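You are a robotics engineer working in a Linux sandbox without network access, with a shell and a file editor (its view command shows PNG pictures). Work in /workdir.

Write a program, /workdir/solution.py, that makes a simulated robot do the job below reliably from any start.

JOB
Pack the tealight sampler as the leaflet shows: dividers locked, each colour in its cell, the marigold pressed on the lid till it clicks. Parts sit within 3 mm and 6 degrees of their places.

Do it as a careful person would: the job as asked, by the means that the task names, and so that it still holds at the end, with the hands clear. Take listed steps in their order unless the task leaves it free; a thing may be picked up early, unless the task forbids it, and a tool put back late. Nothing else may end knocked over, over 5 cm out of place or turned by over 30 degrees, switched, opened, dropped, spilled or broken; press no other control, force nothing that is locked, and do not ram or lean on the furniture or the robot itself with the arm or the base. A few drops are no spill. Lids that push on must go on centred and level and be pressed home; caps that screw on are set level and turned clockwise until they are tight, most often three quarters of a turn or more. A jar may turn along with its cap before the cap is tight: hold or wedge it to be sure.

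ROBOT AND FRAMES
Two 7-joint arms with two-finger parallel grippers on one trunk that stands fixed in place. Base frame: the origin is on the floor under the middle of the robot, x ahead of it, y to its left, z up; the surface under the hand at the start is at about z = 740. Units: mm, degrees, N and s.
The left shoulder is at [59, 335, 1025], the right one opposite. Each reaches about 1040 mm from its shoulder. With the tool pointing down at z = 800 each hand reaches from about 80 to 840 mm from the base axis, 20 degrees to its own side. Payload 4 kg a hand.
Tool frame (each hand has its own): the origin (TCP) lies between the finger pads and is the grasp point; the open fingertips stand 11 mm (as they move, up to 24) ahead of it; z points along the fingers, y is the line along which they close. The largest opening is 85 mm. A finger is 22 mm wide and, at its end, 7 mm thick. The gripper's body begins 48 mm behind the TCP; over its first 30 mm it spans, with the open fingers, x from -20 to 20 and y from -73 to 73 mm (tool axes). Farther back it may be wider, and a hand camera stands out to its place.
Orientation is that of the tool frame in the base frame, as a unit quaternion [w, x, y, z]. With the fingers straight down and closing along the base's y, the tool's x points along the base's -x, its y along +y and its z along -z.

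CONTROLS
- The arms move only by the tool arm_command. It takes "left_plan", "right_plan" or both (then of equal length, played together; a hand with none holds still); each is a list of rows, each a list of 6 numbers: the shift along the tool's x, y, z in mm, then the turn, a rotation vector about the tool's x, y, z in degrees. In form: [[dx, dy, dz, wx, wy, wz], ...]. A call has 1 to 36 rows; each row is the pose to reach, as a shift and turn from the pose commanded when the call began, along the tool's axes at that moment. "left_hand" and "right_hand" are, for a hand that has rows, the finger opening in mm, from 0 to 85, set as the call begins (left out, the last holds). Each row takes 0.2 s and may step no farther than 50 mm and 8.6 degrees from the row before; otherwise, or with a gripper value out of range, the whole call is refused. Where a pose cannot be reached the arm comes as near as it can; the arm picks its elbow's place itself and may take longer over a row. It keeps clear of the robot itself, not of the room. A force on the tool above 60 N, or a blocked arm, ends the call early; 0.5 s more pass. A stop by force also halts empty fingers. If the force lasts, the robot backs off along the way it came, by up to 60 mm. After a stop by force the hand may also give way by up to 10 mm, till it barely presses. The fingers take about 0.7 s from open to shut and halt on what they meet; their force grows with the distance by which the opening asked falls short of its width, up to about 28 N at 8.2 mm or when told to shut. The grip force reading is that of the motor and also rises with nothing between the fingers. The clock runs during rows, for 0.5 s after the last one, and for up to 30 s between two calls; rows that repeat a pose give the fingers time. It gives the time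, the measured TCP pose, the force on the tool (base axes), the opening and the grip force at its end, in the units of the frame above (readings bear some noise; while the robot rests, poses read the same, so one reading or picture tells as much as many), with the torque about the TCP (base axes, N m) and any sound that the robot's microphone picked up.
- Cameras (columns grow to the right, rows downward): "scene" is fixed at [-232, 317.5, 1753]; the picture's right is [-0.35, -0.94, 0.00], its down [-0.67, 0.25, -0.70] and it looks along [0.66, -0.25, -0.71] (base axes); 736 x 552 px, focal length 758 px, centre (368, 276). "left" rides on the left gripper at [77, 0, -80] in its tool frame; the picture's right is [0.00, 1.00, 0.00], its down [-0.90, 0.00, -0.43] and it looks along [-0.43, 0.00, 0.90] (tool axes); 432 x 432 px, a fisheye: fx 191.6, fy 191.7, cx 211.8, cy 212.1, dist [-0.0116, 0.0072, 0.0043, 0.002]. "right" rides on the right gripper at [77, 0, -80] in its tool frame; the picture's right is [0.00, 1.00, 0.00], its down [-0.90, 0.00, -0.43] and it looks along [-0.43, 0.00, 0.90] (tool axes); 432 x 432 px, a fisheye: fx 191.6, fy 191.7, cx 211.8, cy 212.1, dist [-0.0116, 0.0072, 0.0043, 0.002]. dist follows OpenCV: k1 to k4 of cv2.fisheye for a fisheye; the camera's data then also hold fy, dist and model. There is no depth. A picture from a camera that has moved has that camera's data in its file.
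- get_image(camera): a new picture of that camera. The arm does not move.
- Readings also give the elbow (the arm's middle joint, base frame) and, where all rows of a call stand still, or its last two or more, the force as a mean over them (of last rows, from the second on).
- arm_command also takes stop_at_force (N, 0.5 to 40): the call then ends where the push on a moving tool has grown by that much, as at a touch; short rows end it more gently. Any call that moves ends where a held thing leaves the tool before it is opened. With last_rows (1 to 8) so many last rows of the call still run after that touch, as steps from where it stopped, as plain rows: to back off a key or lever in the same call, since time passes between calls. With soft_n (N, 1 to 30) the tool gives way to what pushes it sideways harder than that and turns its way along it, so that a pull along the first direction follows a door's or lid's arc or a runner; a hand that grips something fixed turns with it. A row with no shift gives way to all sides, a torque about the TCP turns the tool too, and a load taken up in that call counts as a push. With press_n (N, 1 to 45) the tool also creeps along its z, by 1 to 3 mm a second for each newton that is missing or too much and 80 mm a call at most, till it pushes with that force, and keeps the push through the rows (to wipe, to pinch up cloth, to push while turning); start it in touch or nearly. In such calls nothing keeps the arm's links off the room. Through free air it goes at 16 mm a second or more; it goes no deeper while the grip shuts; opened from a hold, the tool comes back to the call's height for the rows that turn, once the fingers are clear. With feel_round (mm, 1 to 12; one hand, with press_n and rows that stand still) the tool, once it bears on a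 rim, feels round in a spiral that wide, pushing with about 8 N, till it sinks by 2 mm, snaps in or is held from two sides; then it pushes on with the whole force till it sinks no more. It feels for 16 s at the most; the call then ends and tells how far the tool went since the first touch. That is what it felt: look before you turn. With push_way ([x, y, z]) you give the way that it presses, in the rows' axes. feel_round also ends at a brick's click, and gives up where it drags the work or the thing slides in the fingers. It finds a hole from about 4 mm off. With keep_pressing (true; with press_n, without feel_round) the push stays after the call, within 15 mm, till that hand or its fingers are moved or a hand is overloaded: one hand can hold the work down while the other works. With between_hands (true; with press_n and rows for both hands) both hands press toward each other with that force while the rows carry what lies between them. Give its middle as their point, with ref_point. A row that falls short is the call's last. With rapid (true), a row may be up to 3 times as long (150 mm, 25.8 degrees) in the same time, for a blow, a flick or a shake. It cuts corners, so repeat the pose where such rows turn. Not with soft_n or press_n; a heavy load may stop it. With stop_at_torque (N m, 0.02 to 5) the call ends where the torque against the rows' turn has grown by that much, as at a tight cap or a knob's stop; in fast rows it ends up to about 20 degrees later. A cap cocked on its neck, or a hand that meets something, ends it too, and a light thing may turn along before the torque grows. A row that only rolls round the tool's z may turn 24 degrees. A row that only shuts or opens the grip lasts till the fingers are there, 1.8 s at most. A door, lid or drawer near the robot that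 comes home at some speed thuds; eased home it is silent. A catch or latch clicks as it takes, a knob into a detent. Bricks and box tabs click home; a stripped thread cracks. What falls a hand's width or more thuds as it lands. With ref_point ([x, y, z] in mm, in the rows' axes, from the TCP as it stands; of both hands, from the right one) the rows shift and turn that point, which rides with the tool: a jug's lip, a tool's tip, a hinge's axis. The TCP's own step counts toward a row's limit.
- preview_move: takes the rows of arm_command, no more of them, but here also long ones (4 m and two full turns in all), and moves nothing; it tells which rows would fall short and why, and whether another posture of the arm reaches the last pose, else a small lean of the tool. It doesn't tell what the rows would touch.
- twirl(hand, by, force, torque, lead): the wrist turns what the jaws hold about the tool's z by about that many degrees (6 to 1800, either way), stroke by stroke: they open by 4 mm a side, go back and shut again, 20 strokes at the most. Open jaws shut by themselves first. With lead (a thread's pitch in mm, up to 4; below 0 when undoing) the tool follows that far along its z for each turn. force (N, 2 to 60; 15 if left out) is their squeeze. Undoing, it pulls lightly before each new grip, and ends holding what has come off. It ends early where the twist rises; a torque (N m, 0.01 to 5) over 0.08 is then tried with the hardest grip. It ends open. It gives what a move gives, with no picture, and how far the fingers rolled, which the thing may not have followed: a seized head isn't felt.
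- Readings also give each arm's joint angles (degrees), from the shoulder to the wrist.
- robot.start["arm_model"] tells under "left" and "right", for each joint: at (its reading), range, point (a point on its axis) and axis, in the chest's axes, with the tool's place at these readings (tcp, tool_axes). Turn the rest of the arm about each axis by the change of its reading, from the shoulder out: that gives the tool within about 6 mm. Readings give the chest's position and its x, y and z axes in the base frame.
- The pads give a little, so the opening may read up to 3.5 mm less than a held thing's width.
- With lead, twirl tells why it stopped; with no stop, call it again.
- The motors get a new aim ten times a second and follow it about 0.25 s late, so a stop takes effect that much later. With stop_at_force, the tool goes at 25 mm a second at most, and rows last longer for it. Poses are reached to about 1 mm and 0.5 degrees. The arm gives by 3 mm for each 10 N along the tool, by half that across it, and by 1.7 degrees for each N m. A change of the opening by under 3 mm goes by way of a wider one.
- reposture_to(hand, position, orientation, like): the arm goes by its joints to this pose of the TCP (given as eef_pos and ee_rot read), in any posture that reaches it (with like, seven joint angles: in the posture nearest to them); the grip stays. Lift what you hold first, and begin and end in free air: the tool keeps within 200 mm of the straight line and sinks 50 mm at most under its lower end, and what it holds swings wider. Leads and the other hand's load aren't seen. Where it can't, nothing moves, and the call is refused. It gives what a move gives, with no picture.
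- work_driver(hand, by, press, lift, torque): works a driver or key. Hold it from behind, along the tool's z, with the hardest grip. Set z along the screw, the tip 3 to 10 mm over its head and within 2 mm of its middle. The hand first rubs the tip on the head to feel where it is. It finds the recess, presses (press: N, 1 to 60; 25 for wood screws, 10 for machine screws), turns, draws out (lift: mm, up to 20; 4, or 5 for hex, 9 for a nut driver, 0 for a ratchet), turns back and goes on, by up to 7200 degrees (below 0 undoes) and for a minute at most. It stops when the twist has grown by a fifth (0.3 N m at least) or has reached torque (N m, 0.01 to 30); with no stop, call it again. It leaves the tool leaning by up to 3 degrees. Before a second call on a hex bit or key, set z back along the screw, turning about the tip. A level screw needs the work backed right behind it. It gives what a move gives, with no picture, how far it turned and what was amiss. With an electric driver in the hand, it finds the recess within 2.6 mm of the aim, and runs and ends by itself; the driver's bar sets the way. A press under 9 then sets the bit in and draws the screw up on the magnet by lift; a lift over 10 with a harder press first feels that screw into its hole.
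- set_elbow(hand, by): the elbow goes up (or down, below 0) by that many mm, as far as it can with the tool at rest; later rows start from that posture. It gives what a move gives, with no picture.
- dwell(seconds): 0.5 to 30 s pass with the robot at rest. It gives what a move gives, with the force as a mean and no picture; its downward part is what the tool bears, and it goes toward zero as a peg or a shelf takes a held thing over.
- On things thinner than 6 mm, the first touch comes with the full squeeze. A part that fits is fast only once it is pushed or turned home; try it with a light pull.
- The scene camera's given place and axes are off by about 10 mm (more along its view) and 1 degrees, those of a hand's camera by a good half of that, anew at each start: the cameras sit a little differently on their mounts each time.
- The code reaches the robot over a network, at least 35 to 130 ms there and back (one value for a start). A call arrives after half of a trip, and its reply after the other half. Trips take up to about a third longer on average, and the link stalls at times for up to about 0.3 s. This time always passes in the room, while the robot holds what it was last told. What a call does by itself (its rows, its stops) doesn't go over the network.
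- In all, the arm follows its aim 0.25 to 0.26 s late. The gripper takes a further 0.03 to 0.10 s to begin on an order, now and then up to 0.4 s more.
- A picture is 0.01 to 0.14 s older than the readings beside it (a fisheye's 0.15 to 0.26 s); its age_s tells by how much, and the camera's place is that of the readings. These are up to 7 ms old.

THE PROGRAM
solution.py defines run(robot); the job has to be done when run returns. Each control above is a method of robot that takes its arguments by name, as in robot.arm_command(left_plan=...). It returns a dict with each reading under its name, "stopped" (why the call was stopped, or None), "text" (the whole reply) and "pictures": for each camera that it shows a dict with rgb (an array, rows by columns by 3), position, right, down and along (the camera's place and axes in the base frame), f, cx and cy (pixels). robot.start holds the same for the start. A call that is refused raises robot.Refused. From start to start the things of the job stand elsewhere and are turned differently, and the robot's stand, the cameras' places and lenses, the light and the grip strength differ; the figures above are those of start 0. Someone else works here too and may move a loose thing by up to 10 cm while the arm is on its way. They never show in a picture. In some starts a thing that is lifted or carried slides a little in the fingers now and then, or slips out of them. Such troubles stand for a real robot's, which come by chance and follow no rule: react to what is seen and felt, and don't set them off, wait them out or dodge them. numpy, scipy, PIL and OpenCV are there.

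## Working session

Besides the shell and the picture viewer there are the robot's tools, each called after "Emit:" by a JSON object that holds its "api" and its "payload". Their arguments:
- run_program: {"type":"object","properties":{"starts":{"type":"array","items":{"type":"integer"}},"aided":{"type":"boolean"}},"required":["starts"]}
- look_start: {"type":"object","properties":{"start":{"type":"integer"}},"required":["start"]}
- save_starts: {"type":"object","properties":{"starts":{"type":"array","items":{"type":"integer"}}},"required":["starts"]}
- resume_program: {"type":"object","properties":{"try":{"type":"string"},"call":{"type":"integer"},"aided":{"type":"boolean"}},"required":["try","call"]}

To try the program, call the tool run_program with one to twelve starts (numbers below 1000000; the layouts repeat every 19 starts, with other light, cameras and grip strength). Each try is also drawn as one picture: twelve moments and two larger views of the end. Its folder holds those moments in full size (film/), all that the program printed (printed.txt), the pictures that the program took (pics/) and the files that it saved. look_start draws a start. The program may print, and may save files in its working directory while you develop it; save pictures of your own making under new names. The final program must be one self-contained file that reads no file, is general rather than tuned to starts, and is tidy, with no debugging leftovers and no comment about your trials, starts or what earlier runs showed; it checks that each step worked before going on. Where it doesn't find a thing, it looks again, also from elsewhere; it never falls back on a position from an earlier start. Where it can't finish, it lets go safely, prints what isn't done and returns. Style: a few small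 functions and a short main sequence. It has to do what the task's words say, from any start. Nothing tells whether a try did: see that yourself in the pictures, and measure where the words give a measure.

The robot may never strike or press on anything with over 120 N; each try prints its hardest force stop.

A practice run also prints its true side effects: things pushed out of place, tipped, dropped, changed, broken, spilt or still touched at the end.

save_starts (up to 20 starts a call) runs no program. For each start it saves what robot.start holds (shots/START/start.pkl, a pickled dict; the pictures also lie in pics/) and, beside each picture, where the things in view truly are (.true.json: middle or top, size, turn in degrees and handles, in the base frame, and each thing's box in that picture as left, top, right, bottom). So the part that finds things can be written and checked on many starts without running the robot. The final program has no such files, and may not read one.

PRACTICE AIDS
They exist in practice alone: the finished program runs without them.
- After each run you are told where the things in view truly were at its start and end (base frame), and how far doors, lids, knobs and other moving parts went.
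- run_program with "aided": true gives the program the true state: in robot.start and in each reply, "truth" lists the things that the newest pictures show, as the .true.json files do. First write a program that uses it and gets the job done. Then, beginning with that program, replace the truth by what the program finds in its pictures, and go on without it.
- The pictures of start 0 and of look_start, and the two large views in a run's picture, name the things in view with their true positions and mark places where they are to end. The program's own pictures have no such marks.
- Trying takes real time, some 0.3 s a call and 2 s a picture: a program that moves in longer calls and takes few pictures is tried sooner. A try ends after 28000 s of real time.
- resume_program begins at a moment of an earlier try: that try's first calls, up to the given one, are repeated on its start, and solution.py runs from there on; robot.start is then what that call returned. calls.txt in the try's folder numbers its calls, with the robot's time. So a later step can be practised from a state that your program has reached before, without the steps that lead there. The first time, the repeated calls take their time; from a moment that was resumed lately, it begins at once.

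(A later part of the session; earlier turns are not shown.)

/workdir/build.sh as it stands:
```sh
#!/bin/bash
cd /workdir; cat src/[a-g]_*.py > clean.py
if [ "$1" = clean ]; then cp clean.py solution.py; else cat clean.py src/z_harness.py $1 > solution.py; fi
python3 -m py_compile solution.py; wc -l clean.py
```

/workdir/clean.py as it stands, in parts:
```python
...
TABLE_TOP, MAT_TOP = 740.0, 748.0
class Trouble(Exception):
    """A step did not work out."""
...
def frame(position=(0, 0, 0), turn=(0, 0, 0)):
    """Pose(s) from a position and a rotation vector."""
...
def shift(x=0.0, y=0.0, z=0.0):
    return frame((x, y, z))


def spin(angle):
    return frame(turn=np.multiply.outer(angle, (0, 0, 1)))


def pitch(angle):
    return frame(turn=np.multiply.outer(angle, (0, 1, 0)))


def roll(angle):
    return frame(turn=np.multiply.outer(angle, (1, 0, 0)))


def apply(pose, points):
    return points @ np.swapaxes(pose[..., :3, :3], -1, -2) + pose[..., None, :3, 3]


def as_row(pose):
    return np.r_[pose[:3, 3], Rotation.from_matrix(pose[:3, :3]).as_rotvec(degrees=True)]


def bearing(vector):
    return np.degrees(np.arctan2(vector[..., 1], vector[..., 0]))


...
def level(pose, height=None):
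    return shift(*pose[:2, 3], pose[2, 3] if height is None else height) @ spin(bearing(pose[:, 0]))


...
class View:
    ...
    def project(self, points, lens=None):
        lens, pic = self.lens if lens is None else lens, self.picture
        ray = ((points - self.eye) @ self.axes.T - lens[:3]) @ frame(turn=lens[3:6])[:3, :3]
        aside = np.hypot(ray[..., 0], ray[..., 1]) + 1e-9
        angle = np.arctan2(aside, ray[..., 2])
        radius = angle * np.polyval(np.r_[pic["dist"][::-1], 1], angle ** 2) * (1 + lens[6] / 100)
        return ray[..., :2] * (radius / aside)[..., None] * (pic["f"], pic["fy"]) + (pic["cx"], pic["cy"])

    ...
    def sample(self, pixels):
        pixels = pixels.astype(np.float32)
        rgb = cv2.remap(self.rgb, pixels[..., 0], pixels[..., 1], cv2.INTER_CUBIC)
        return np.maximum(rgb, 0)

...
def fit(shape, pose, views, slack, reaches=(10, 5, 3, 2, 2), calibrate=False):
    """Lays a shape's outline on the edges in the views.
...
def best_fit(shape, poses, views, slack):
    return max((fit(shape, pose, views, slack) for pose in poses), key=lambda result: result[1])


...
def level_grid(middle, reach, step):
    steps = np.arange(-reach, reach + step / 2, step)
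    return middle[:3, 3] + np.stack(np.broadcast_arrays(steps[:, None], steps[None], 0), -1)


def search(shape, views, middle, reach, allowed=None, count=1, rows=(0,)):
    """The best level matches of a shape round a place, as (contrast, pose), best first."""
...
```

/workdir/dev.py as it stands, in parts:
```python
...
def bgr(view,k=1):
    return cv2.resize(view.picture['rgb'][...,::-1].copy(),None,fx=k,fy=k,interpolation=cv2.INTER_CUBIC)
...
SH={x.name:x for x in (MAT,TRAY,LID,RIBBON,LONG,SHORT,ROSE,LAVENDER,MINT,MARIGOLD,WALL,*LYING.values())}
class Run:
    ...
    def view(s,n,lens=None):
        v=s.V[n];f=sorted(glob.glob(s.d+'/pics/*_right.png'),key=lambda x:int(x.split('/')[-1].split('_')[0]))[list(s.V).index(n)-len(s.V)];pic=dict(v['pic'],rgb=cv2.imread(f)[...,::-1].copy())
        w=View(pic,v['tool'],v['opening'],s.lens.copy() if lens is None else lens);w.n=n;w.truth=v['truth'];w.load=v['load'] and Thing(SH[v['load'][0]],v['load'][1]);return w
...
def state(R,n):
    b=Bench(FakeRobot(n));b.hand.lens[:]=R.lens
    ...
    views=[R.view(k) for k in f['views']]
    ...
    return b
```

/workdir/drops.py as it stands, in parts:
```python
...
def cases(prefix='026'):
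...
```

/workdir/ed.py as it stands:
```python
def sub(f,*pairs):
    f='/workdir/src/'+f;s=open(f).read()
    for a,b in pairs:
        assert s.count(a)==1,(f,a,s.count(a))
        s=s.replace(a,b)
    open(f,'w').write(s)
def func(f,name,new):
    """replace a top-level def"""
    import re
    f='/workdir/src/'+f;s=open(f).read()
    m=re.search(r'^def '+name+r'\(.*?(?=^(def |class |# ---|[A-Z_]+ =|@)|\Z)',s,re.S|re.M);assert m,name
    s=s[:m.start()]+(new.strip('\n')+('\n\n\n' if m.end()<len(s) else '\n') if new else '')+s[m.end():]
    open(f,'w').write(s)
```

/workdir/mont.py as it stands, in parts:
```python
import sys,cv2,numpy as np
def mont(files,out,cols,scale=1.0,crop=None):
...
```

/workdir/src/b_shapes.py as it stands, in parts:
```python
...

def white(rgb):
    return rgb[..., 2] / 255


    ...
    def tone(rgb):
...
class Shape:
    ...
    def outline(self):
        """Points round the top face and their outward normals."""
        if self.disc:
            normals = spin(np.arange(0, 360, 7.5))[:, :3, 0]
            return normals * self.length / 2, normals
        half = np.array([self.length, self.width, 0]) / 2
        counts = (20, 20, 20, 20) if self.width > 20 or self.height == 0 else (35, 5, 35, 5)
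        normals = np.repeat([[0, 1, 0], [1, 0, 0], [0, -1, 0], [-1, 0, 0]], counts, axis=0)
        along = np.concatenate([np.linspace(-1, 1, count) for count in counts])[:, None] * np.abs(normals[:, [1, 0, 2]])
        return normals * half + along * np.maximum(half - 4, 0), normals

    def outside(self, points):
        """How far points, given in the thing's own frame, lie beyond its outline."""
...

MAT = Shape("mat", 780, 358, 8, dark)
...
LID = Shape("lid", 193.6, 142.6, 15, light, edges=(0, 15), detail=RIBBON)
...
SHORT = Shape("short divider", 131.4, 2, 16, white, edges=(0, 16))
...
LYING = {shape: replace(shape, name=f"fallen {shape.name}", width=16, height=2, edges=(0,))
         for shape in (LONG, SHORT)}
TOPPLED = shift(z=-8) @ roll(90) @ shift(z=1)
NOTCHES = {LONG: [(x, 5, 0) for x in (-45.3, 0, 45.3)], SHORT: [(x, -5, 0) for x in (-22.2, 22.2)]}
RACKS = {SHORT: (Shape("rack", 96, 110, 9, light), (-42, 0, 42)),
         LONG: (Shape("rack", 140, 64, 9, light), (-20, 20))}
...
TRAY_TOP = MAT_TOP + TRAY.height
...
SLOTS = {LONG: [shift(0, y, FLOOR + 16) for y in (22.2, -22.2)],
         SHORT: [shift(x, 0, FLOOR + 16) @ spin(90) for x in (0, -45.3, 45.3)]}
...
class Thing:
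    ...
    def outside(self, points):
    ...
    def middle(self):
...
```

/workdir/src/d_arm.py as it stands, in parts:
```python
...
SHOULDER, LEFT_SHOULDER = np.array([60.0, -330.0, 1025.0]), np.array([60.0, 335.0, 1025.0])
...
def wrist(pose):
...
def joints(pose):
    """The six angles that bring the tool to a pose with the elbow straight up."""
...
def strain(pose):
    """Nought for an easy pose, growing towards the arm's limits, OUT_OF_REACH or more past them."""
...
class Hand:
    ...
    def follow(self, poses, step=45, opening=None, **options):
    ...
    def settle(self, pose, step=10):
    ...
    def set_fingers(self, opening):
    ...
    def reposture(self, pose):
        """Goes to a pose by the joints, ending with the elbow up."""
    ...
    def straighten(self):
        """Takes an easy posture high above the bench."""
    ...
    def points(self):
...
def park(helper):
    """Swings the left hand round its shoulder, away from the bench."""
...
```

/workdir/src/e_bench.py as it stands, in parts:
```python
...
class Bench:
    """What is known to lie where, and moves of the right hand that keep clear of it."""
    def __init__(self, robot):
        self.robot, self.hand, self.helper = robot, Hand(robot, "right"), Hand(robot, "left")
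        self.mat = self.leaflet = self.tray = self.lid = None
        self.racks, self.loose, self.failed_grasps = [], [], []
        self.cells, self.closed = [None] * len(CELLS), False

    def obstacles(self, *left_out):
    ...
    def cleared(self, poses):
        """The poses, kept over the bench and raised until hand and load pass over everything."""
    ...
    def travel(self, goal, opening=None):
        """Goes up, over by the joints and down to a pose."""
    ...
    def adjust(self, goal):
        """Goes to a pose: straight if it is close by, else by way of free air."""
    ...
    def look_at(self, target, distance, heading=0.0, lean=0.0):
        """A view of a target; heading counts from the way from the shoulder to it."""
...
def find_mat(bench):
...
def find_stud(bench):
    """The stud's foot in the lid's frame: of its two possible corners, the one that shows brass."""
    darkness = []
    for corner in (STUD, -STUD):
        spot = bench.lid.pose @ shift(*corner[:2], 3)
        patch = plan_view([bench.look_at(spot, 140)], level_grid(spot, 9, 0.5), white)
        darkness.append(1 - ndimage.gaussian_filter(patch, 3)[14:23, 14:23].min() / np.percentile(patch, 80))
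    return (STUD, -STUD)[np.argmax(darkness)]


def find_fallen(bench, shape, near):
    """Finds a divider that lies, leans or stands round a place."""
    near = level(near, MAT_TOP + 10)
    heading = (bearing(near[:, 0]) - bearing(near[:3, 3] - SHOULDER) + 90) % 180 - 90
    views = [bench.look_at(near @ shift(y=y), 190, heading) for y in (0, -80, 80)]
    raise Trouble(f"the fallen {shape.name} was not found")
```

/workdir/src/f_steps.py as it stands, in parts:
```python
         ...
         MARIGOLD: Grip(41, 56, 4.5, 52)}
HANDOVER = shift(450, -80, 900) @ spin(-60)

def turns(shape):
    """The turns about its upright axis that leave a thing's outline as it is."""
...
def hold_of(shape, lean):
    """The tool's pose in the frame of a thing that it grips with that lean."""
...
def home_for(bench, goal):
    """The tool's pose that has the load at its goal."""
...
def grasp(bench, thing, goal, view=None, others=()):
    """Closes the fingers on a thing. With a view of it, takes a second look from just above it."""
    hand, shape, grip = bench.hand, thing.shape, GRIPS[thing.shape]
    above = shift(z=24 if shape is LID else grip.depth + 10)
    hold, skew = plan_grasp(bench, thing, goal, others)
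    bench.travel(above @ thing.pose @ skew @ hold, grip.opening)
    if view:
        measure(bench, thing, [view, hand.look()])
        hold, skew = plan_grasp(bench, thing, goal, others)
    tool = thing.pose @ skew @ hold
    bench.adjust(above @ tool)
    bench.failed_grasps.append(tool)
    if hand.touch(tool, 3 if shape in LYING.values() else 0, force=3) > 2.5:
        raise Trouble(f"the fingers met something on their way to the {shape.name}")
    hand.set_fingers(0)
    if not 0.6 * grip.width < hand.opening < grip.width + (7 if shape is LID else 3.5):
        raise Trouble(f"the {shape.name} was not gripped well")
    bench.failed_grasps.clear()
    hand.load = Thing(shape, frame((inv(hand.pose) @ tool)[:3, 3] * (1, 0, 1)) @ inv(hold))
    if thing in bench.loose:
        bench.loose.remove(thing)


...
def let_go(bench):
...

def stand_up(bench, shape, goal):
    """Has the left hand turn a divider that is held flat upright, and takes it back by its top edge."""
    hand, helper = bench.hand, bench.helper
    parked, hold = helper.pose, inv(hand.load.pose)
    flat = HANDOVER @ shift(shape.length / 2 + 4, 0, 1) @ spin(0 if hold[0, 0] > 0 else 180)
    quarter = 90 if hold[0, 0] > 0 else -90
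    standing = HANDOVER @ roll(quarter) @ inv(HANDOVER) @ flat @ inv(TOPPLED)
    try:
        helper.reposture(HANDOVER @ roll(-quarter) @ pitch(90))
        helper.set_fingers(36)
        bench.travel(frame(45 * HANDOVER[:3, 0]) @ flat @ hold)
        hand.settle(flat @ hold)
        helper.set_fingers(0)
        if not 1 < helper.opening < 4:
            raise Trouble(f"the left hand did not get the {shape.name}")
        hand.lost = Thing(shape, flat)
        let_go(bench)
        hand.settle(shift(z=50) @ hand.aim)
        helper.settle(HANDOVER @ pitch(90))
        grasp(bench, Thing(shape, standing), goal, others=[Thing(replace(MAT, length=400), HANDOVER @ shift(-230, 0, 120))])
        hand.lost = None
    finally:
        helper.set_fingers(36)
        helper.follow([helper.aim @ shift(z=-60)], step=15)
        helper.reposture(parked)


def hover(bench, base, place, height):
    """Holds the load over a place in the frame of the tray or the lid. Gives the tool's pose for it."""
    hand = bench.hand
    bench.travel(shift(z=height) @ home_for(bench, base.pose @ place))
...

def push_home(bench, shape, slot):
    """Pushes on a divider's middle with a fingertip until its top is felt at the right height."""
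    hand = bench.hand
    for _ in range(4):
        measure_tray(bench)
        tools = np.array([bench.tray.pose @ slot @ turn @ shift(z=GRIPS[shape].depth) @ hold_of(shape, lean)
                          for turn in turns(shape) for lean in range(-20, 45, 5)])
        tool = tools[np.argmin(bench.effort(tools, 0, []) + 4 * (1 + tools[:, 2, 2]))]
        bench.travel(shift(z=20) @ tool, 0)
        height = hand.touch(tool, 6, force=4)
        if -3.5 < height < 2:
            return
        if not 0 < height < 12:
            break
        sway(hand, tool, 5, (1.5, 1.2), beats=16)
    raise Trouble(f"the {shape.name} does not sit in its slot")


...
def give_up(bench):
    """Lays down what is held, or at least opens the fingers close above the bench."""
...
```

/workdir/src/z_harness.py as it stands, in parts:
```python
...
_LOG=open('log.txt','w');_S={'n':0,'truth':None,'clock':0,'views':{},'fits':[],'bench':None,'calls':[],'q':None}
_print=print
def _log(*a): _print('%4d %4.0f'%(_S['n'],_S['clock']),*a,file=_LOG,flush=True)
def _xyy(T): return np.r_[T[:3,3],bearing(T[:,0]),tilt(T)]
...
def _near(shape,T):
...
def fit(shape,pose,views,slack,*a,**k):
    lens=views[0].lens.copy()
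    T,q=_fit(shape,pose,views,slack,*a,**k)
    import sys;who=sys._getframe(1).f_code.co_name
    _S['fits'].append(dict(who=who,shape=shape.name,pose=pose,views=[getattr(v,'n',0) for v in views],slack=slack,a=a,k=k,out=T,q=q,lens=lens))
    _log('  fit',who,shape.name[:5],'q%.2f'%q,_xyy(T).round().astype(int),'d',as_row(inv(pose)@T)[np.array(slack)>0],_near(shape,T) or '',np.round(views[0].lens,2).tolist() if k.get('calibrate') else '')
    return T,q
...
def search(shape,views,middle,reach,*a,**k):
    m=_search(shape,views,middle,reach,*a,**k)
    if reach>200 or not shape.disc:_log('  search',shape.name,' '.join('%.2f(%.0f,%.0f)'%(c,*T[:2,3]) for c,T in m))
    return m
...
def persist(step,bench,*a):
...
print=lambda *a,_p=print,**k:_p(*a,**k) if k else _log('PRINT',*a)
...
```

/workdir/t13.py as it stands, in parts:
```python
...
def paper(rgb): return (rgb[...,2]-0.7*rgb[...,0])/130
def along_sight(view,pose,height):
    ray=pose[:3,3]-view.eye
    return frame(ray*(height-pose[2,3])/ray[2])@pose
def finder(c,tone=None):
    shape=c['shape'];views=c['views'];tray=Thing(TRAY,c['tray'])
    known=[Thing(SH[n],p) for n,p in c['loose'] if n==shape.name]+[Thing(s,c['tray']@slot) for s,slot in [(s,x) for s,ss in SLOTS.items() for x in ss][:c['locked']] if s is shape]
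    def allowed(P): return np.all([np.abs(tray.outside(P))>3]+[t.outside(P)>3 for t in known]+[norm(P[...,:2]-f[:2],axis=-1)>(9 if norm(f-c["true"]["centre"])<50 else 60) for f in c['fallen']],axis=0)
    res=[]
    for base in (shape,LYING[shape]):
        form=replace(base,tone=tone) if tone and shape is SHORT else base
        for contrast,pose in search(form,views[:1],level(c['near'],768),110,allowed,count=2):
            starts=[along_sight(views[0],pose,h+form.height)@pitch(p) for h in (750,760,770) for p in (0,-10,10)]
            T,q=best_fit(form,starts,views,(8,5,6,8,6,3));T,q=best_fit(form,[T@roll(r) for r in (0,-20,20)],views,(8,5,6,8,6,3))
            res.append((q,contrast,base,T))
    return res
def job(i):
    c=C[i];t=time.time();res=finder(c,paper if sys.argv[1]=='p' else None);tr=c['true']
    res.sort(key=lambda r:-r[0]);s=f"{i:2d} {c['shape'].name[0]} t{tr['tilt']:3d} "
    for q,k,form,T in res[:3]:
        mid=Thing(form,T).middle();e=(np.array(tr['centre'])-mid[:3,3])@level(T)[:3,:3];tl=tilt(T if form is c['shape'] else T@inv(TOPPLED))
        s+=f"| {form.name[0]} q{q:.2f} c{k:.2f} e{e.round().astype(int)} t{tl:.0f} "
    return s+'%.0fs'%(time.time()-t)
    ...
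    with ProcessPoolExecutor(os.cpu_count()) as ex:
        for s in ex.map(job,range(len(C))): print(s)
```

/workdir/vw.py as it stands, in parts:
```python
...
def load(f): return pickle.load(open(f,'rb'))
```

```bash
cd /workdir && python3 - <<'E'
s=open('t13.py').read()
s=s.replace("form=replace(base,tone=tone) if tone and shape is SHORT else base","form=replace(base,tone=tone)")
s=s.replace("finder(c,paper if sys.argv[1]=='p' else None)","finder(c,eval(sys.argv[1]))").replace("count=2","count=3")
s=s.replace("res.sort(key=lambda r:-r[0])","res.sort(key=lambda r:-r[0]-2*r[1])").replace("range(len(C))","[i for i,c in enumerate(C) if c['shape'] is SH[sys.argv[2]+' divider']]")
s=s.replace("def along_sight","def tan(rgb): return np.log((rgb[...,0]+20)/(rgb[...,2]+20))\ndef tan2(rgb): return (rgb[...,0]-1.25*rgb[...,2])/120\ndef along_sight")
open('t13.py','w').write(s)
E
OMP_NUM_THREADS=1 python3 t13.py tan long | cut -c1-100;OMP_NUM_THREADS=1 python3 t13.py tan2 long | cut -c1-100
```

```text
 0 l t  0 | l q0.54 c0.12 e[2 2 1] t3 | f q0.52 c0.10 e[ 27 -99  26] t82 | f q0.50 c0.08 e[ 59 -99  
 4 l t  8 | l q0.85 c0.18 e[0 0 4] t7 | l q0.71 c0.15 e[-5  0  5] t8 | l q0.66 c0.15 e[35  1  0] t7 
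 5 l t  2 | l q0.60 c0.17 e[-70  34  -4] t4 | l q0.51 c0.13 e[ 42 -90  32] t23 | f q0.47 c0.14 e[ 42
11 l t  0 | l q0.72 c0.12 e[-1 -1  3] t3 | l q0.53 c0.12 e[-94 -44   7] t2 | f q0.52 c0.12 e[-40 -93
12 l t  0 | l q0.81 c0.17 e[ 0 -1  5] t12 | l q0.59 c0.17 e[-49 -92  11] t28 | l q0.51 c0.16 e[-61 -
16 l t  0 | l q0.72 c0.11 e[-62 -88  20] t10 | f q0.73 c0.06 e[-62 -84  12] t134 | l q0.56 c0.10 e[-
17 l t  0 | l q0.74 c0.11 e[-1  0  0] t18 | f q0.46 c0.13 e[   7 -109   21] t46 | f q0.54 c0.09 e[ 6
25 l t  0 | l q0.90 c0.21 e[ -1 -60  -2] t16 | l q0.75 c0.17 e[-20 -59  -2] t7 | l q0.69 c0.17 e[ 29
26 l t  6 | l q0.81 c0.11 e[ 0 -2  6] t14 | l q0.72 c0.14 e[ 33 -80  15] t6 | l q0.51 c0.13 e[-66 -8
 0 l t  0 | l q0.62 c0.17 e[-1  0  1] t4 | l q0.53 c0.15 e[50  1  0] t3 | l q0.45 c0.17 e[ 32 -95  2
 4 l t  8 | l q0.91 c0.27 e[ 0 -1  2] t12 | l q0.52 c0.23 e[48  1 -3] t8 | l q0.45 c0.23 e[-47   1  
 5 l t  2 | l q0.55 c0.17 e[-71  33  -7] t6 | l q0.46 c0.17 e[ 46 -86  17] t3 | f q0.44 c0.18 e[ 41 
11 l t  0 | l q0.70 c0.20 e[0 0 4] t7 | f q0.48 c0.21 e[-39 -93  16] t115 | l q0.51 c0.20 e[-30 -96 
12 l t  0 | l q0.93 c0.32 e[-2  1  0] t5 | l q0.90 c0.30 e[-1  0  1] t5 | l q0.69 c0.29 e[25 -1  0] 
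16 l t  0 | l q0.55 c0.15 e[ 0 -1  2] t9 | f q0.65 c0.08 e[ -65 -100   33] t110 | l q0.48 c0.13 e[49
17 l t  0 | l q0.63 c0.19 e[-2  2  0] t10 | f q0.44 c0.17 e[   6 -109   23] t60 | l q0.44 c0.16 e[  
25 l t  0 | l q0.80 c0.14 e[ -1 -60  -2] t9 | l q0.66 c0.12 e[ 28 -60  -2] t11 | l q0.57 c0.13 e[ 0 
26 l t  6 | l q0.90 c0.14 e[-1  0  3] t7 | l q0.54 c0.13 e[25 -1  0] t8 | f q0.65 c0.06 e[ 30 105  1
```

```bash
cd /workdir && OMP_NUM_THREADS=1 python3 t13.py white short | cut -c1-100;OMP_NUM_THREADS=1 python3 t13.py kraft long | cut -c1-100
```

```text
 1 s t 91 | f q0.97 c0.41 e[0 0 1] t91 | f q0.76 c0.33 e[19  0  6] t91 | f q0.67 c0.32 e[-43   0 -11
 2 s t  0 | s q1.00 c0.45 e[ 0 -1  0] t1 | s q0.75 c0.37 e[-21  -1   0] t1 | f q0.88 c0.30 e[-25 -91
 3 s t  0 | s q0.97 c0.38 e[0 0 0] t1 | f q0.87 c0.28 e[-29 -74 -36] t49 | f q0.88 c0.27 e[ -2 -74 -
 6 s t 90 | f q0.97 c0.45 e[0 0 0] t89 | f q0.74 c0.33 e[23  0  0] t91 | f q0.68 c0.31 e[-29   0   0
 7 s t  0 | s q0.98 c0.46 e[0 0 0] t4 | s q0.88 c0.39 e[-3  0  0] t4 | f q0.81 c0.35 e[-46 -75 -43] 
 8 s t 90 | f q0.98 c0.45 e[1 0 0] t90 | f q0.97 c0.45 e[-21  23   0] t90 | s q0.76 c0.32 e[46 88  1
 9 s t 90 | f q0.98 c0.58 e[0 0 0] t91 | f q0.72 c0.42 e[24 -1  1] t89 | f q0.75 c0.38 e[-20   0   1
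10 s t 96 | f q0.96 c0.49 e[0 0 1] t84 | f q0.90 c0.40 e[-38 -17   1] t90 | s q0.60 c0.40 e[0 6 9] t
13 s t  6 | s q0.99 c0.54 e[ 1 -2  0] t13 | s q0.80 c0.47 e[-12   1  -1] t12 | s q0.73 c0.46 e[25 -2
14 s t 90 | f q0.96 c0.27 e[ 0 -1  0] t91 | s q0.62 c0.33 e[-45  97  13] t2 | f q0.56 c0.32 e[-45 10
15 s t  0 | s q1.00 c0.62 e[ 1 -2  0] t11 | s q0.99 c0.47 e[ 1 -1  0] t2 | s q0.82 c0.44 e[20 -1  0]
18 s t  8 | s q0.93 c0.33 e[39  8  5] t2 | s q0.89 c0.31 e[ 0 -1  0] t14 | f q0.61 c0.26 e[58 62  0]
19 s t 17 | s q0.90 c0.25 e[-35  83  11] t23 | s q0.92 c0.21 e[ 0 -1  0] t20 | s q0.56 c0.20 e[-16 -
20 s t  1 | s q0.92 c0.22 e[-2  0  0] t1 | f q0.44 c0.29 e[-27 105  15] t88 | s q0.54 c0.20 e[  3 -9
21 s t  7 | s q0.84 c0.32 e[10 -1  3] t7 | s q0.88 c0.27 e[-2  0  1] t7 | s q0.68 c0.24 e[-28   0  -
22 s t  7 | s q0.81 c0.40 e[ 9 -1  2] t7 | s q0.73 c0.35 e[-11   1   0] t13 | f q0.60 c0.27 e[25 74 
23 s t 32 | s q0.96 c0.33 e[0 3 1] t8 | f q0.96 c0.17 e[0 1 0] t140 | s q0.80 c0.25 e[13  3  1] t10 
24 s t  6 | s q1.00 c0.23 e[0 0 0] t7 | s q0.60 c0.23 e[ 1 49  9] t12 | f q0.46 c0.27 e[-114   78   
27 s t 23 | s q1.00 c0.19 e[-1  2  1] t20 | s q0.85 c0.18 e[  9 -65  19] t18 | s q0.62 c0.21 e[-35 1
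28 s t  0 | s q0.98 c0.41 e[0 2 0] t10 | s q0.75 c0.33 e[-22   0   0] t0 | s q0.59 c0.32 e[74 32 -5]
29 s t  7 | s q0.94 c0.31 e[ 0 -1  0] t12 | s q0.90 c0.32 e[-11   0   2] t7 | s q0.64 c0.31 e[74 66 
30 s t  0 | s q1.00 c0.48 e[ 0 -2  0] t11 | s q0.93 c0.31 e[-8  0  0] t5 | s q0.71 c0.41 e[34 -1 -1]
31 s t 94 | f q0.96 c0.41 e[-1  1  0] t86 | f q0.88 c0.40 e[33 18  0] t90 | f q0.68 c0.34 e[-77 -18 
32 s t  1 | s q0.96 c0.32 e[2 0 0] t2 | s q0.97 c0.23 e[ 0 -1  0] t14 | s q0.70 c0.25 e[ 7 52 14] t4
33 s t  3 | s q0.95 c0.30 e[0 0 0] t3 | s q0.63 c0.26 e[42 -1 -2] t5 | f q0.56 c0.16 e[-65  73   8] 
 0 l t  0 | l q0.83 c0.17 e[0 0 0] t1 | l q0.79 c0.16 e[48  0  1] t0 | l q0.62 c0.14 e[-27   0   0] 
 4 l t  8 | l q0.75 c0.17 e[0 1 1] t7 | l q0.75 c0.14 e[0 1 1] t8 | l q0.63 c0.13 e[48  1 -5] t7 7s
 5 l t  2 | l q0.87 c0.15 e[1 1 1] t2 | l q0.71 c0.14 e[49  1 -1] t2 | l q0.67 c0.12 e[-23   1   1] 
11 l t  0 | l q0.93 c0.24 e[0 1 0] t4 | l q0.74 c0.21 e[-22   1   0] t3 | l q0.72 c0.20 e[49  1  0] 
12 l t  0 | l q0.89 c0.20 e[0 0 1] t6 | l q0.89 c0.17 e[0 0 1] t6 | l q0.74 c0.17 e[48  0  1] t7 7s
16 l t  0 | l q0.58 c0.09 e[ 0 -1  0] t11 | l q0.45 c0.09 e[-18 -94  14] t30 | l q0.38 c0.09 e[-53  
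17 l t  0 | l q0.80 c0.18 e[-1 -1  0] t4 | l q0.75 c0.15 e[48  0  0] t5 | l q0.63 c0.15 e[-25   0   
25 l t  0 | l q0.91 c0.13 e[0 0 1] t0 | l q0.78 c0.10 e[49  0  1] t0 | l q0.69 c0.11 e[-27   0   1] 
26 l t  6 | l q0.74 c0.10 e[ 32 -81  14] t7 | l q0.71 c0.09 e[ 0 -2  2] t12 | f q0.55 c0.06 e[ 12 -7
```

```bash
cd /workdir && cat > t12.py <<'E'
from dev import *
own=shift(*(SHOULDER-LEFT_SHOULDER))
for H in (shift(450,-80,900)@spin(-60),shift(480,-100,920)@spin(-70),shift(440,-140,920)@spin(-75)):
  for r in (-90,0,90,180):
    T=own@H@roll(r)@pitch(90);print(r,joints(T).round(),'%.0f %.1f'%(norm(wrist(T)),strain(T)))
  for lean in (-30,0,40):
    print('  right',lean,[(joints(T).round(),round(float(strain(T)),1)) for T in H@shift(70)@turns(SHORT)@hold_of(LYING[SHORT],lean)])
def paper(rgb): return (rgb[...,2]-0.7*rgb[...,0])/130
for d in sorted(glob.glob('runs/02[46]_start*')):
    R=Run(d[5:]);f=[f for f in R.fits if f['who']=='survey'][-1];n=int(d.split('start')[1])%19
    b=state(R,n);views=[R.view(k) for k in f['views']];b.racks=[];b.loose=[]
    al=lambda P:(b.mat.outside(P)<-30)&np.all([t.outside(P)>40 for t in b.obstacles()],axis=0)
    print(d[5:],[ '%.2f(%.0f,%.0f)'%(c,*T[:2,3]) for tone in (white,paper) for c,T in search(replace(SHORT,tone=tone),views,level(b.mat.pose,761),400,al,rows=RACKS[SHORT][1])])
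E
python3 t12.py
```

```text
-90 [ -32.   66.  134. -150.  108.  -80.] 304 1001.8
0 [ -32.   66.  134. -150.  108.   10.] 304 1001.8
90 [ -32.   66.  134. -150.  108.  100.] 304 1001.9
180 [ -32.   66.  134. -150.  108. -170.] 304 2003.6
  right -30 [(array([ 6., 36., 88., 29., 72., 53.]), 0.0), (array([ 43.,  32.,  95., -33.,  65., -59.]), 0.0)]
  right 0 [(array([24., 28., 94., -0., 58., 84.]), 0.0), (array([ 24.,  28.,  94.,   0.,  58., -96.]), 0.1)]
  right 40 [(array([ 49.,  36.,  94., -40.,  70., 130.]), 0.6), (array([   1.,   41.,   85.,   35.,   79., -134.]), 0.7)]
-90 [ -25.   60.  123. -135.   93.  -87.] 361 0.9
0 [ -25.   60.  123. -135.   93.    3.] 361 0.9
90 [ -25.   60.  123. -135.   93.   93.] 361 1.0
180 [ -25.   60.  123. -135.   93. -177.] 361 1002.9
  right -30 [(array([ 2., 33., 88., 30., 71., 59.]), 0.0), (array([ 39.,  33.,  88., -30.,  72., -58.]), 0.0)]
  right 0 [(array([20., 28., 90.,  0., 62., 90.]), 0.1), (array([ 20.,  28.,  90.,  -0.,  62., -90.]), 0.1)]
  right 40 [(array([ 44.,  38.,  86., -37.,  78., 129.]), 0.6), (array([  -3.,   38.,   87.,   37.,   77., -129.]), 0.6)]
-90 [ -30.   60.  123. -135.   92.  -88.] 363 0.9
0 [ -30.   60.  123. -135.   92.    2.] 363 0.9
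90 [ -30.   60.  123. -135.   92.   92.] 363 1.0
180 [ -30.   60.  123. -135.   92. -178.] 363 1003.0
  right -30 [(array([ -4.,  27., 100.,  31.,  67.,  55.]), 0.0), (array([ 38.,  28.,  98., -30.,  69., -53.]), 0.0)]
  right 0 [(array([ 17.,  21., 101.,   0.,  58.,  92.]), 0.1), (array([ 17.,  21., 101.,  -0.,  58., -88.]), 0.1)]
  right 40 [(array([ 43.,  33.,  96., -36.,  76., 135.]), 0.8), (array([ -10.,   31.,   99.,   38.,   73., -134.]), 0.7)]
024_start0 ['0.26(766,-316)', '0.17(766,-316)']
024_start1 ['0.30(319,-664)', '0.21(319,-664)']
024_start10 ['0.31(368,-214)', '0.23(368,-214)']
024_start11 ['0.22(766,-314)', '0.15(766,-316)']
024_start13 ['0.29(313,-666)', '0.17(313,-666)']
024_start16 ['0.29(766,-315)', '0.21(766,-315)']
024_start17 ['0.31(765,-315)', '0.22(765,-315)']
024_start18 ['0.37(370,-663)', '0.27(370,-663)']
024_start4 ['0.31(419,-614)', '0.21(419,-614)']
024_start7 ['0.27(766,-243)', '0.19(766,-243)']
024_start8 ['0.24(761,-168)', '0.16(761,-168)']
024_start9 ['0.35(766,-314)', '0.25(766,-314)']
026_start21 ['0.24(319,-664)', '0.17(319,-664)']
026_start22 ['0.34(369,-666)', '0.23(369,-666)']
026_start24 ['0.30(318,-665)', '0.21(318,-665)']
026_start25 ['0.30(319,-616)', '0.22(319,-616)']
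026_start28 ['0.26(767,-313)', '0.17(765,-315)']
026_start30 ['0.25(766,-314)', '0.16(766,-314)']
026_start31 ['0.32(369,-615)', '0.23(369,-615)']
026_start33 ['0.25(318,-666)', '0.18(318,-666)']
026_start34 ['0.34(368,-666)', '0.24(368,-666)']
026_start35 ['0.31(766,-315)', '0.22(766,-315)']
```

```bash
cd /workdir && cat > e1.py <<'E'
from ed import *
sub('b_shapes.py',(' if self.width > 20 or self.height == 0 else',' if self.width > 20 else'),
('''def white(rgb):
    return rgb[..., 2] / 255
''','''def blue(rgb):
    return rgb[..., 2] / 255


def white(rgb):
    return (rgb[..., 2] - 0.7 * rgb[..., 0]) / 130
'''))
sub('e_bench.py',('level_grid(spot, 9, 0.5), white)','level_grid(spot, 9, 0.5), blue)'),
('self.racks, self.loose, self.failed_grasps = [], [], []','self.racks, self.loose, self.locked, self.failed_grasps = [], [], [], []'))
func('e_bench.py','find_fallen','''
def match_divider(bench, shape, near, distance, reach):
    """Looks for a stray divider from above and from both sides. Gives merit, thing and the view from above."""
    near = level(near, TRAY_TOP)
    heading = (bearing(near[:, 0]) - bearing(near[:3, 3] - SHOULDER) + 90) % 180 - 90
    views = [bench.look_at(near @ shift(y=side * distance), distance, heading) for side in (0, -0.4, 0.4)]
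    known = bench.loose + [Thing(locked, bench.tray.pose @ slot) for locked, slot in bench.locked]

    def stray(points):
        return np.all([np.abs(bench.tray.outside(points)) > 3, points[..., 2] > MAT_TOP - 3]
                      + [thing.outside(points) > 3 for thing in known if thing.shape is shape], axis=0)

    matches, slack = [(0, None)], (8, 5, 6, 8, 6, 3)
    for form in (shape, LYING[shape]):
        for contrast, pose in search(form, views[:1], near, reach, stray, count=3):
            sight = (pose[:3, 3] - views[0].eye) / (pose[2, 3] - views[0].eye[2])
            starts = [frame(sight * (form.height - drop)) @ pose @ pitch(slope) for drop in (18, 8, -2) for slope in (0, -10, 10)]
            pose = best_fit(form, starts, views, slack)[0]
            pose, quality = best_fit(form, [pose @ roll(angle) for angle in (0, -20, 20)], views, slack)
            if quality > 0.5 and stray(Thing(form, pose).middle()[None, :3, 3])[0]:
                matches.append((quality + 2 * contrast, Thing(form, pose)))
    return max(matches, key=lambda match: match[0])[1], views[0]


def top_edge_up(shape, thing, view):
    """A found divider as one that stands, or as one that lies with its top edge towards +y."""
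    pose = thing.pose
    if thing.shape is shape:
        sway = np.degrees(np.arcsin(pose[2, 1]))
        return Thing(shape, pose @ roll(-sway * (abs(sway) < 20)))
    if abs(pose[2, 1]) > np.sin(np.radians(40)):
        return Thing(shape, pose @ spin(0 if pose[2, 1] > 0 else 180) @ inv(TOPPLED))
    spots = np.array(NOTCHES[shape])[:, None] + np.outer(np.arange(-3, 3.1, 0.5), (1, 0, 0))
    return Thing(thing.shape, min(pose @ spin((0, 180)), key=lambda turned: shape.tone(
        view.sample(view.project(apply(turned, spots)))).min(1).sum()))


def find_fallen(bench, shape, near):
    """Finds a divider that stands, leans or lies round a place."""
    for distance, reach in ((190, 120), (320, 260)):
        thing, view = match_divider(bench, shape, near, distance, reach)
        if thing:
            thing, view = match_divider(bench, shape, thing.pose, 165, 45)
        if thing:
            return top_edge_up(shape, thing, view)
    raise Trouble(f"the fallen {shape.name} was not found")
''')
sub('e_bench.py',('Gives merit, thing and the view from above.','Gives it and the view from above.'))
sub('f_steps.py',('HANDOVER = shift(450, -80, 900) @ spin(-60)','HANDOVER = shift(480, -100, 920) @ spin(-70)  # where the left hand holds a divider\'s end'),
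('''    above = shift(z=24 if shape is LID else grip.depth + 10)
''','''    above = shift(z=24 if shape is LID else grip.depth + 10)
'''),
('bench.travel(above @ thing.pose @ skew @ hold, grip.opening)','bench.travel(thing.pose @ above @ skew @ hold, grip.opening)'),
('bench.adjust(above @ tool)','bench.adjust(thing.pose @ above @ skew @ hold)'),
('''    push_home(bench, shape, slot)


def fill_cell''','''    push_home(bench, shape, slot)
    bench.locked.append((shape, slot))


def fill_cell'''))
func('f_steps.py','stand_up','''
def stand_up(bench, shape, goal):
    """Has the left hand turn a divider that is held flat upright, and takes it back by its top edge."""
    hand, helper = bench.hand, bench.helper
    parked, hold = helper.pose, inv(hand.load.pose)
    flats = HANDOVER @ shift(shape.length / 2 + 4, 0, 1) @ turns(shape)
    tools = flats @ hold
    way = np.argmin(strain(tools) + 10 * tools[:, :3, 2] @ HANDOVER[:3, 0])
    quarter = roll((90, -90)[way])
    left_hand = Thing(replace(MAT, length=400), HANDOVER @ shift(-230, 0, 50))
    bench.travel(frame(120 * HANDOVER[:3, 0]) @ tools[way])
    try:
        helper.reposture(HANDOVER @ inv(quarter) @ pitch(90))
        helper.set_fingers(36)
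        hand.settle(tools[way])
        helper.set_fingers(0)
        if not 1 < helper.opening < 4:
            raise Trouble(f"the left hand did not get the {shape.name}")
        hand.lost = Thing(shape, flats[way])
        let_go(bench)
        hand.settle(shift(z=50) @ hand.aim)
        helper.settle(HANDOVER @ pitch(90))
        grasp(bench, Thing(shape, HANDOVER @ quarter @ inv(HANDOVER) @ flats[way] @ inv(TOPPLED)), goal, others=[left_hand])
        hand.lost = None
    finally:
        helper.set_fingers(36)
        helper.follow([helper.aim @ shift(z=-40)], step=10)
        hand.follow([frame(120 * HANDOVER[:3, 0]) @ hand.aim], step=20)
        helper.reposture(parked)
''')
E
python3 e1.py; cat > t12.py <<'E'
from drops import *
import dev
# lid fits with the new outline
for d in ('025_start0','025_start9','024_start1','025_start13'):
    R=Run(d)
    for f in [f for f in R.fits if f['shape']=='lid'][::3][:6]:
        T,q=fit(LID,f['pose'],[R.view(n) for n in f['views']] if 0 not in f['views'] else [],f['slack'],*f['a']) if 0 not in f['views'] else (f['out'],0)
        print(d,f['who'][:8],'%.2f->%.2f'%(f['q'],q),as_row(inv(f['out'])@T).round(1))
ims=[]
for i,c in enumerate(cases()):
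    if c['true']['tilt']<60: continue
    t=c['true'];form=LYING[c['shape']]
    T,q=fit(form,shift(*t['centre'])@spin(t['yaw'])@shift(z=1),c['views'],(3,3,3,5,5,3))
    for T0 in T@spin((0,180)):
        th=top_edge_up(c['shape'],Thing(form,T0),c['views'][0])
    v=c['views'][0];im=bgr(v,2)
    for p in v.project(apply(th.pose,np.array(NOTCHES[c['shape']],float)*(1,2.6,1))): cv2.circle(im,(int(p[0]*2+1),int(p[1]*2+1)),3,(0,0,255),-1)
    u=(v.project(th.pose[None,:3,3])[0]*2).astype(int);ims.append(np.pad(im,((200,200),(200,200),(0,0)))[u[1]+50:u[1]+350,u[0]+130:u[0]+270])
mont(ims,'m.png',8)
E
python3 t12.py
```

```text
025_start0 <genexpr 0.84->0.79 [ 0.2 -0.  -0.  -0.  -0.   0. ]
025_start0 <genexpr 0.77->0.68 [ 0.2 -0.  -0.1 -0.   0.   0. ]
025_start0 <genexpr 0.89->0.81 [ 0.2  0.  -0.1 -0.   0.1  0. ]
025_start0 <genexpr 0.84->0.77 [ 0.2 -0.  -0.1  0.   0.2  0. ]
025_start0 measure_ 0.88->0.00 [ 0. -0.  0. -0. -0.  0.]
025_start0 <genexpr 0.91->0.85 [ 0.1  0.1 -0.2 -0.1 -0.   0. ]
025_start9 <genexpr 0.90->0.83 [-0.3 -0.  -0.1  0.  -0.3  0. ]
025_start9 <genexpr 0.84->0.79 [-0.2 -0.  -0.1  0.  -0.3  0. ]
025_start9 <genexpr 0.91->0.84 [-0.2  0.  -0.1 -0.1 -0.2 -0. ]
025_start9 <genexpr 0.84->0.79 [-0.2 -0.  -0.1 -0.  -0.2 -0. ]
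025_start9 measure_ 0.87->0.00 [ 0.  0.  0.  0.  0. -0.]
025_start9 <genexpr 0.90->0.86 [-0.  -0.  -0.3  0.  -0.1  0. ]
024_start1 <genexpr 0.89->0.85 [-0.1  0.  -0.4 -0.1 -0.1  0. ]
024_start1 <genexpr 0.84->0.78 [ 0.2  0.  -0.3 -0.   0.2 -0. ]
024_start1 measure_ 0.85->0.00 [-0.  0.  0.  0. -0.  0.]
024_start1 <genexpr 0.89->0.84 [ 0.1  0.  -0.5 -0.   0.1  0. ]
025_start13 <genexpr 0.86->0.79 [-0.1  0.1 -0.  -0.2 -0.   0. ]
025_start13 <genexpr 0.86->0.79 [-0.  -0.   0.1  0.   0.2  0. ]
025_start13 measure_ 0.87->0.00 [ 0.  0. -0. -0. -0. -0.]
025_start13 <genexpr 0.85->0.77 [ 0.1  0.1  0.  -0.2  0.   0. ]
025_start13 <genexpr 0.85->0.77 [ 0.1  0.1  0.  -0.1  0.   0. ]
```

View /workdir/m.png

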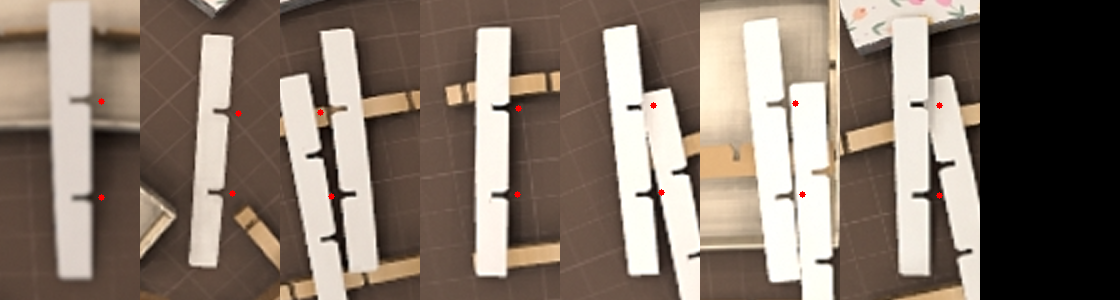

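```bash
cd /workdir && python3 - <<'E'
from ed import *
sub('b_shapes.py',('(20, 20, 20, 20) if self.width > 20 else (35, 5, 35, 5)','(35, 5, 35, 5) if self.height and self.width < 20 else (20, 20, 20, 20)'))
E
cat >> src/z_harness.py <<'E'
_ff=find_fallen
def find_fallen(bench,shape,near):
    global _QUIET
    _QUIET=True
    try: t=_ff(bench,shape,near)
    finally: _QUIET=False
    S=t.pose if t.shape is shape else t.pose@inv(TOPPLED)
    _log('NOTE found',t.shape.name,_xyy(t.pose).round(),_near(shape,S));return t
E
sed -i "s/^    _log('  fit',who/    if not _QUIET: _log('  fit',who/; s/^_print=print/_print=print;_QUIET=False/" src/z_harness.py
cat > x6.py <<'E'
_hover=hover;_done=set()
def hover(bench,base,place,height):
    hand=bench.hand;key=place.tobytes()
    if key not in _done and hand.load.shape in RACKS:
        _done.add(key)
        if rng.random()<0.8:
            a=bench.cleared(hand.aim);b=shift(z=27)@home_for(bench,base.pose@place)
            f=rng.choice([0,0.15,0.3,0.5,0.7,0.85,1.0]);f+=rng.normal()*0.03;r=rng.choice([0,-25,25])
            row=as_row(inv(a)@b);at=lambda f:bench.cleared(a@frame(row[:3]*f,row[3:]*f)@roll(r))
            bench.travel(at(f));load=hand.load;hand.load=None
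            hand.follow([at(f+0.15),at(f+0.15)],step=20,opening=14)
            hand.lost=Thing(load.shape,hand.pose@load.pose)
            raise Trouble('injected drop f %.2f r %d'%(f,r))
    return _hover(bench,base,place,height)
def _run(robot):
    global rng
    bench = Bench(robot)
    rng=np.random.default_rng(int(abs(robot.start['right_eef_pos'][0]*1000+robot.start['right_eef_pos'][2]*10)))
    try:
        park(bench.helper);find_mat(bench);bench.hand.straighten()
        persist(survey, bench);persist(draw_tray_near, bench)
        for shape, slots in SLOTS.items():
            for slot in slots: persist(lock_divider, bench, shape, slot)
        print("Done.")
    except Trouble as trouble:
        print(f"Not done: {trouble}");give_up(bench)
E
./build.sh x6.py
```

```text
1317 clean.py
```

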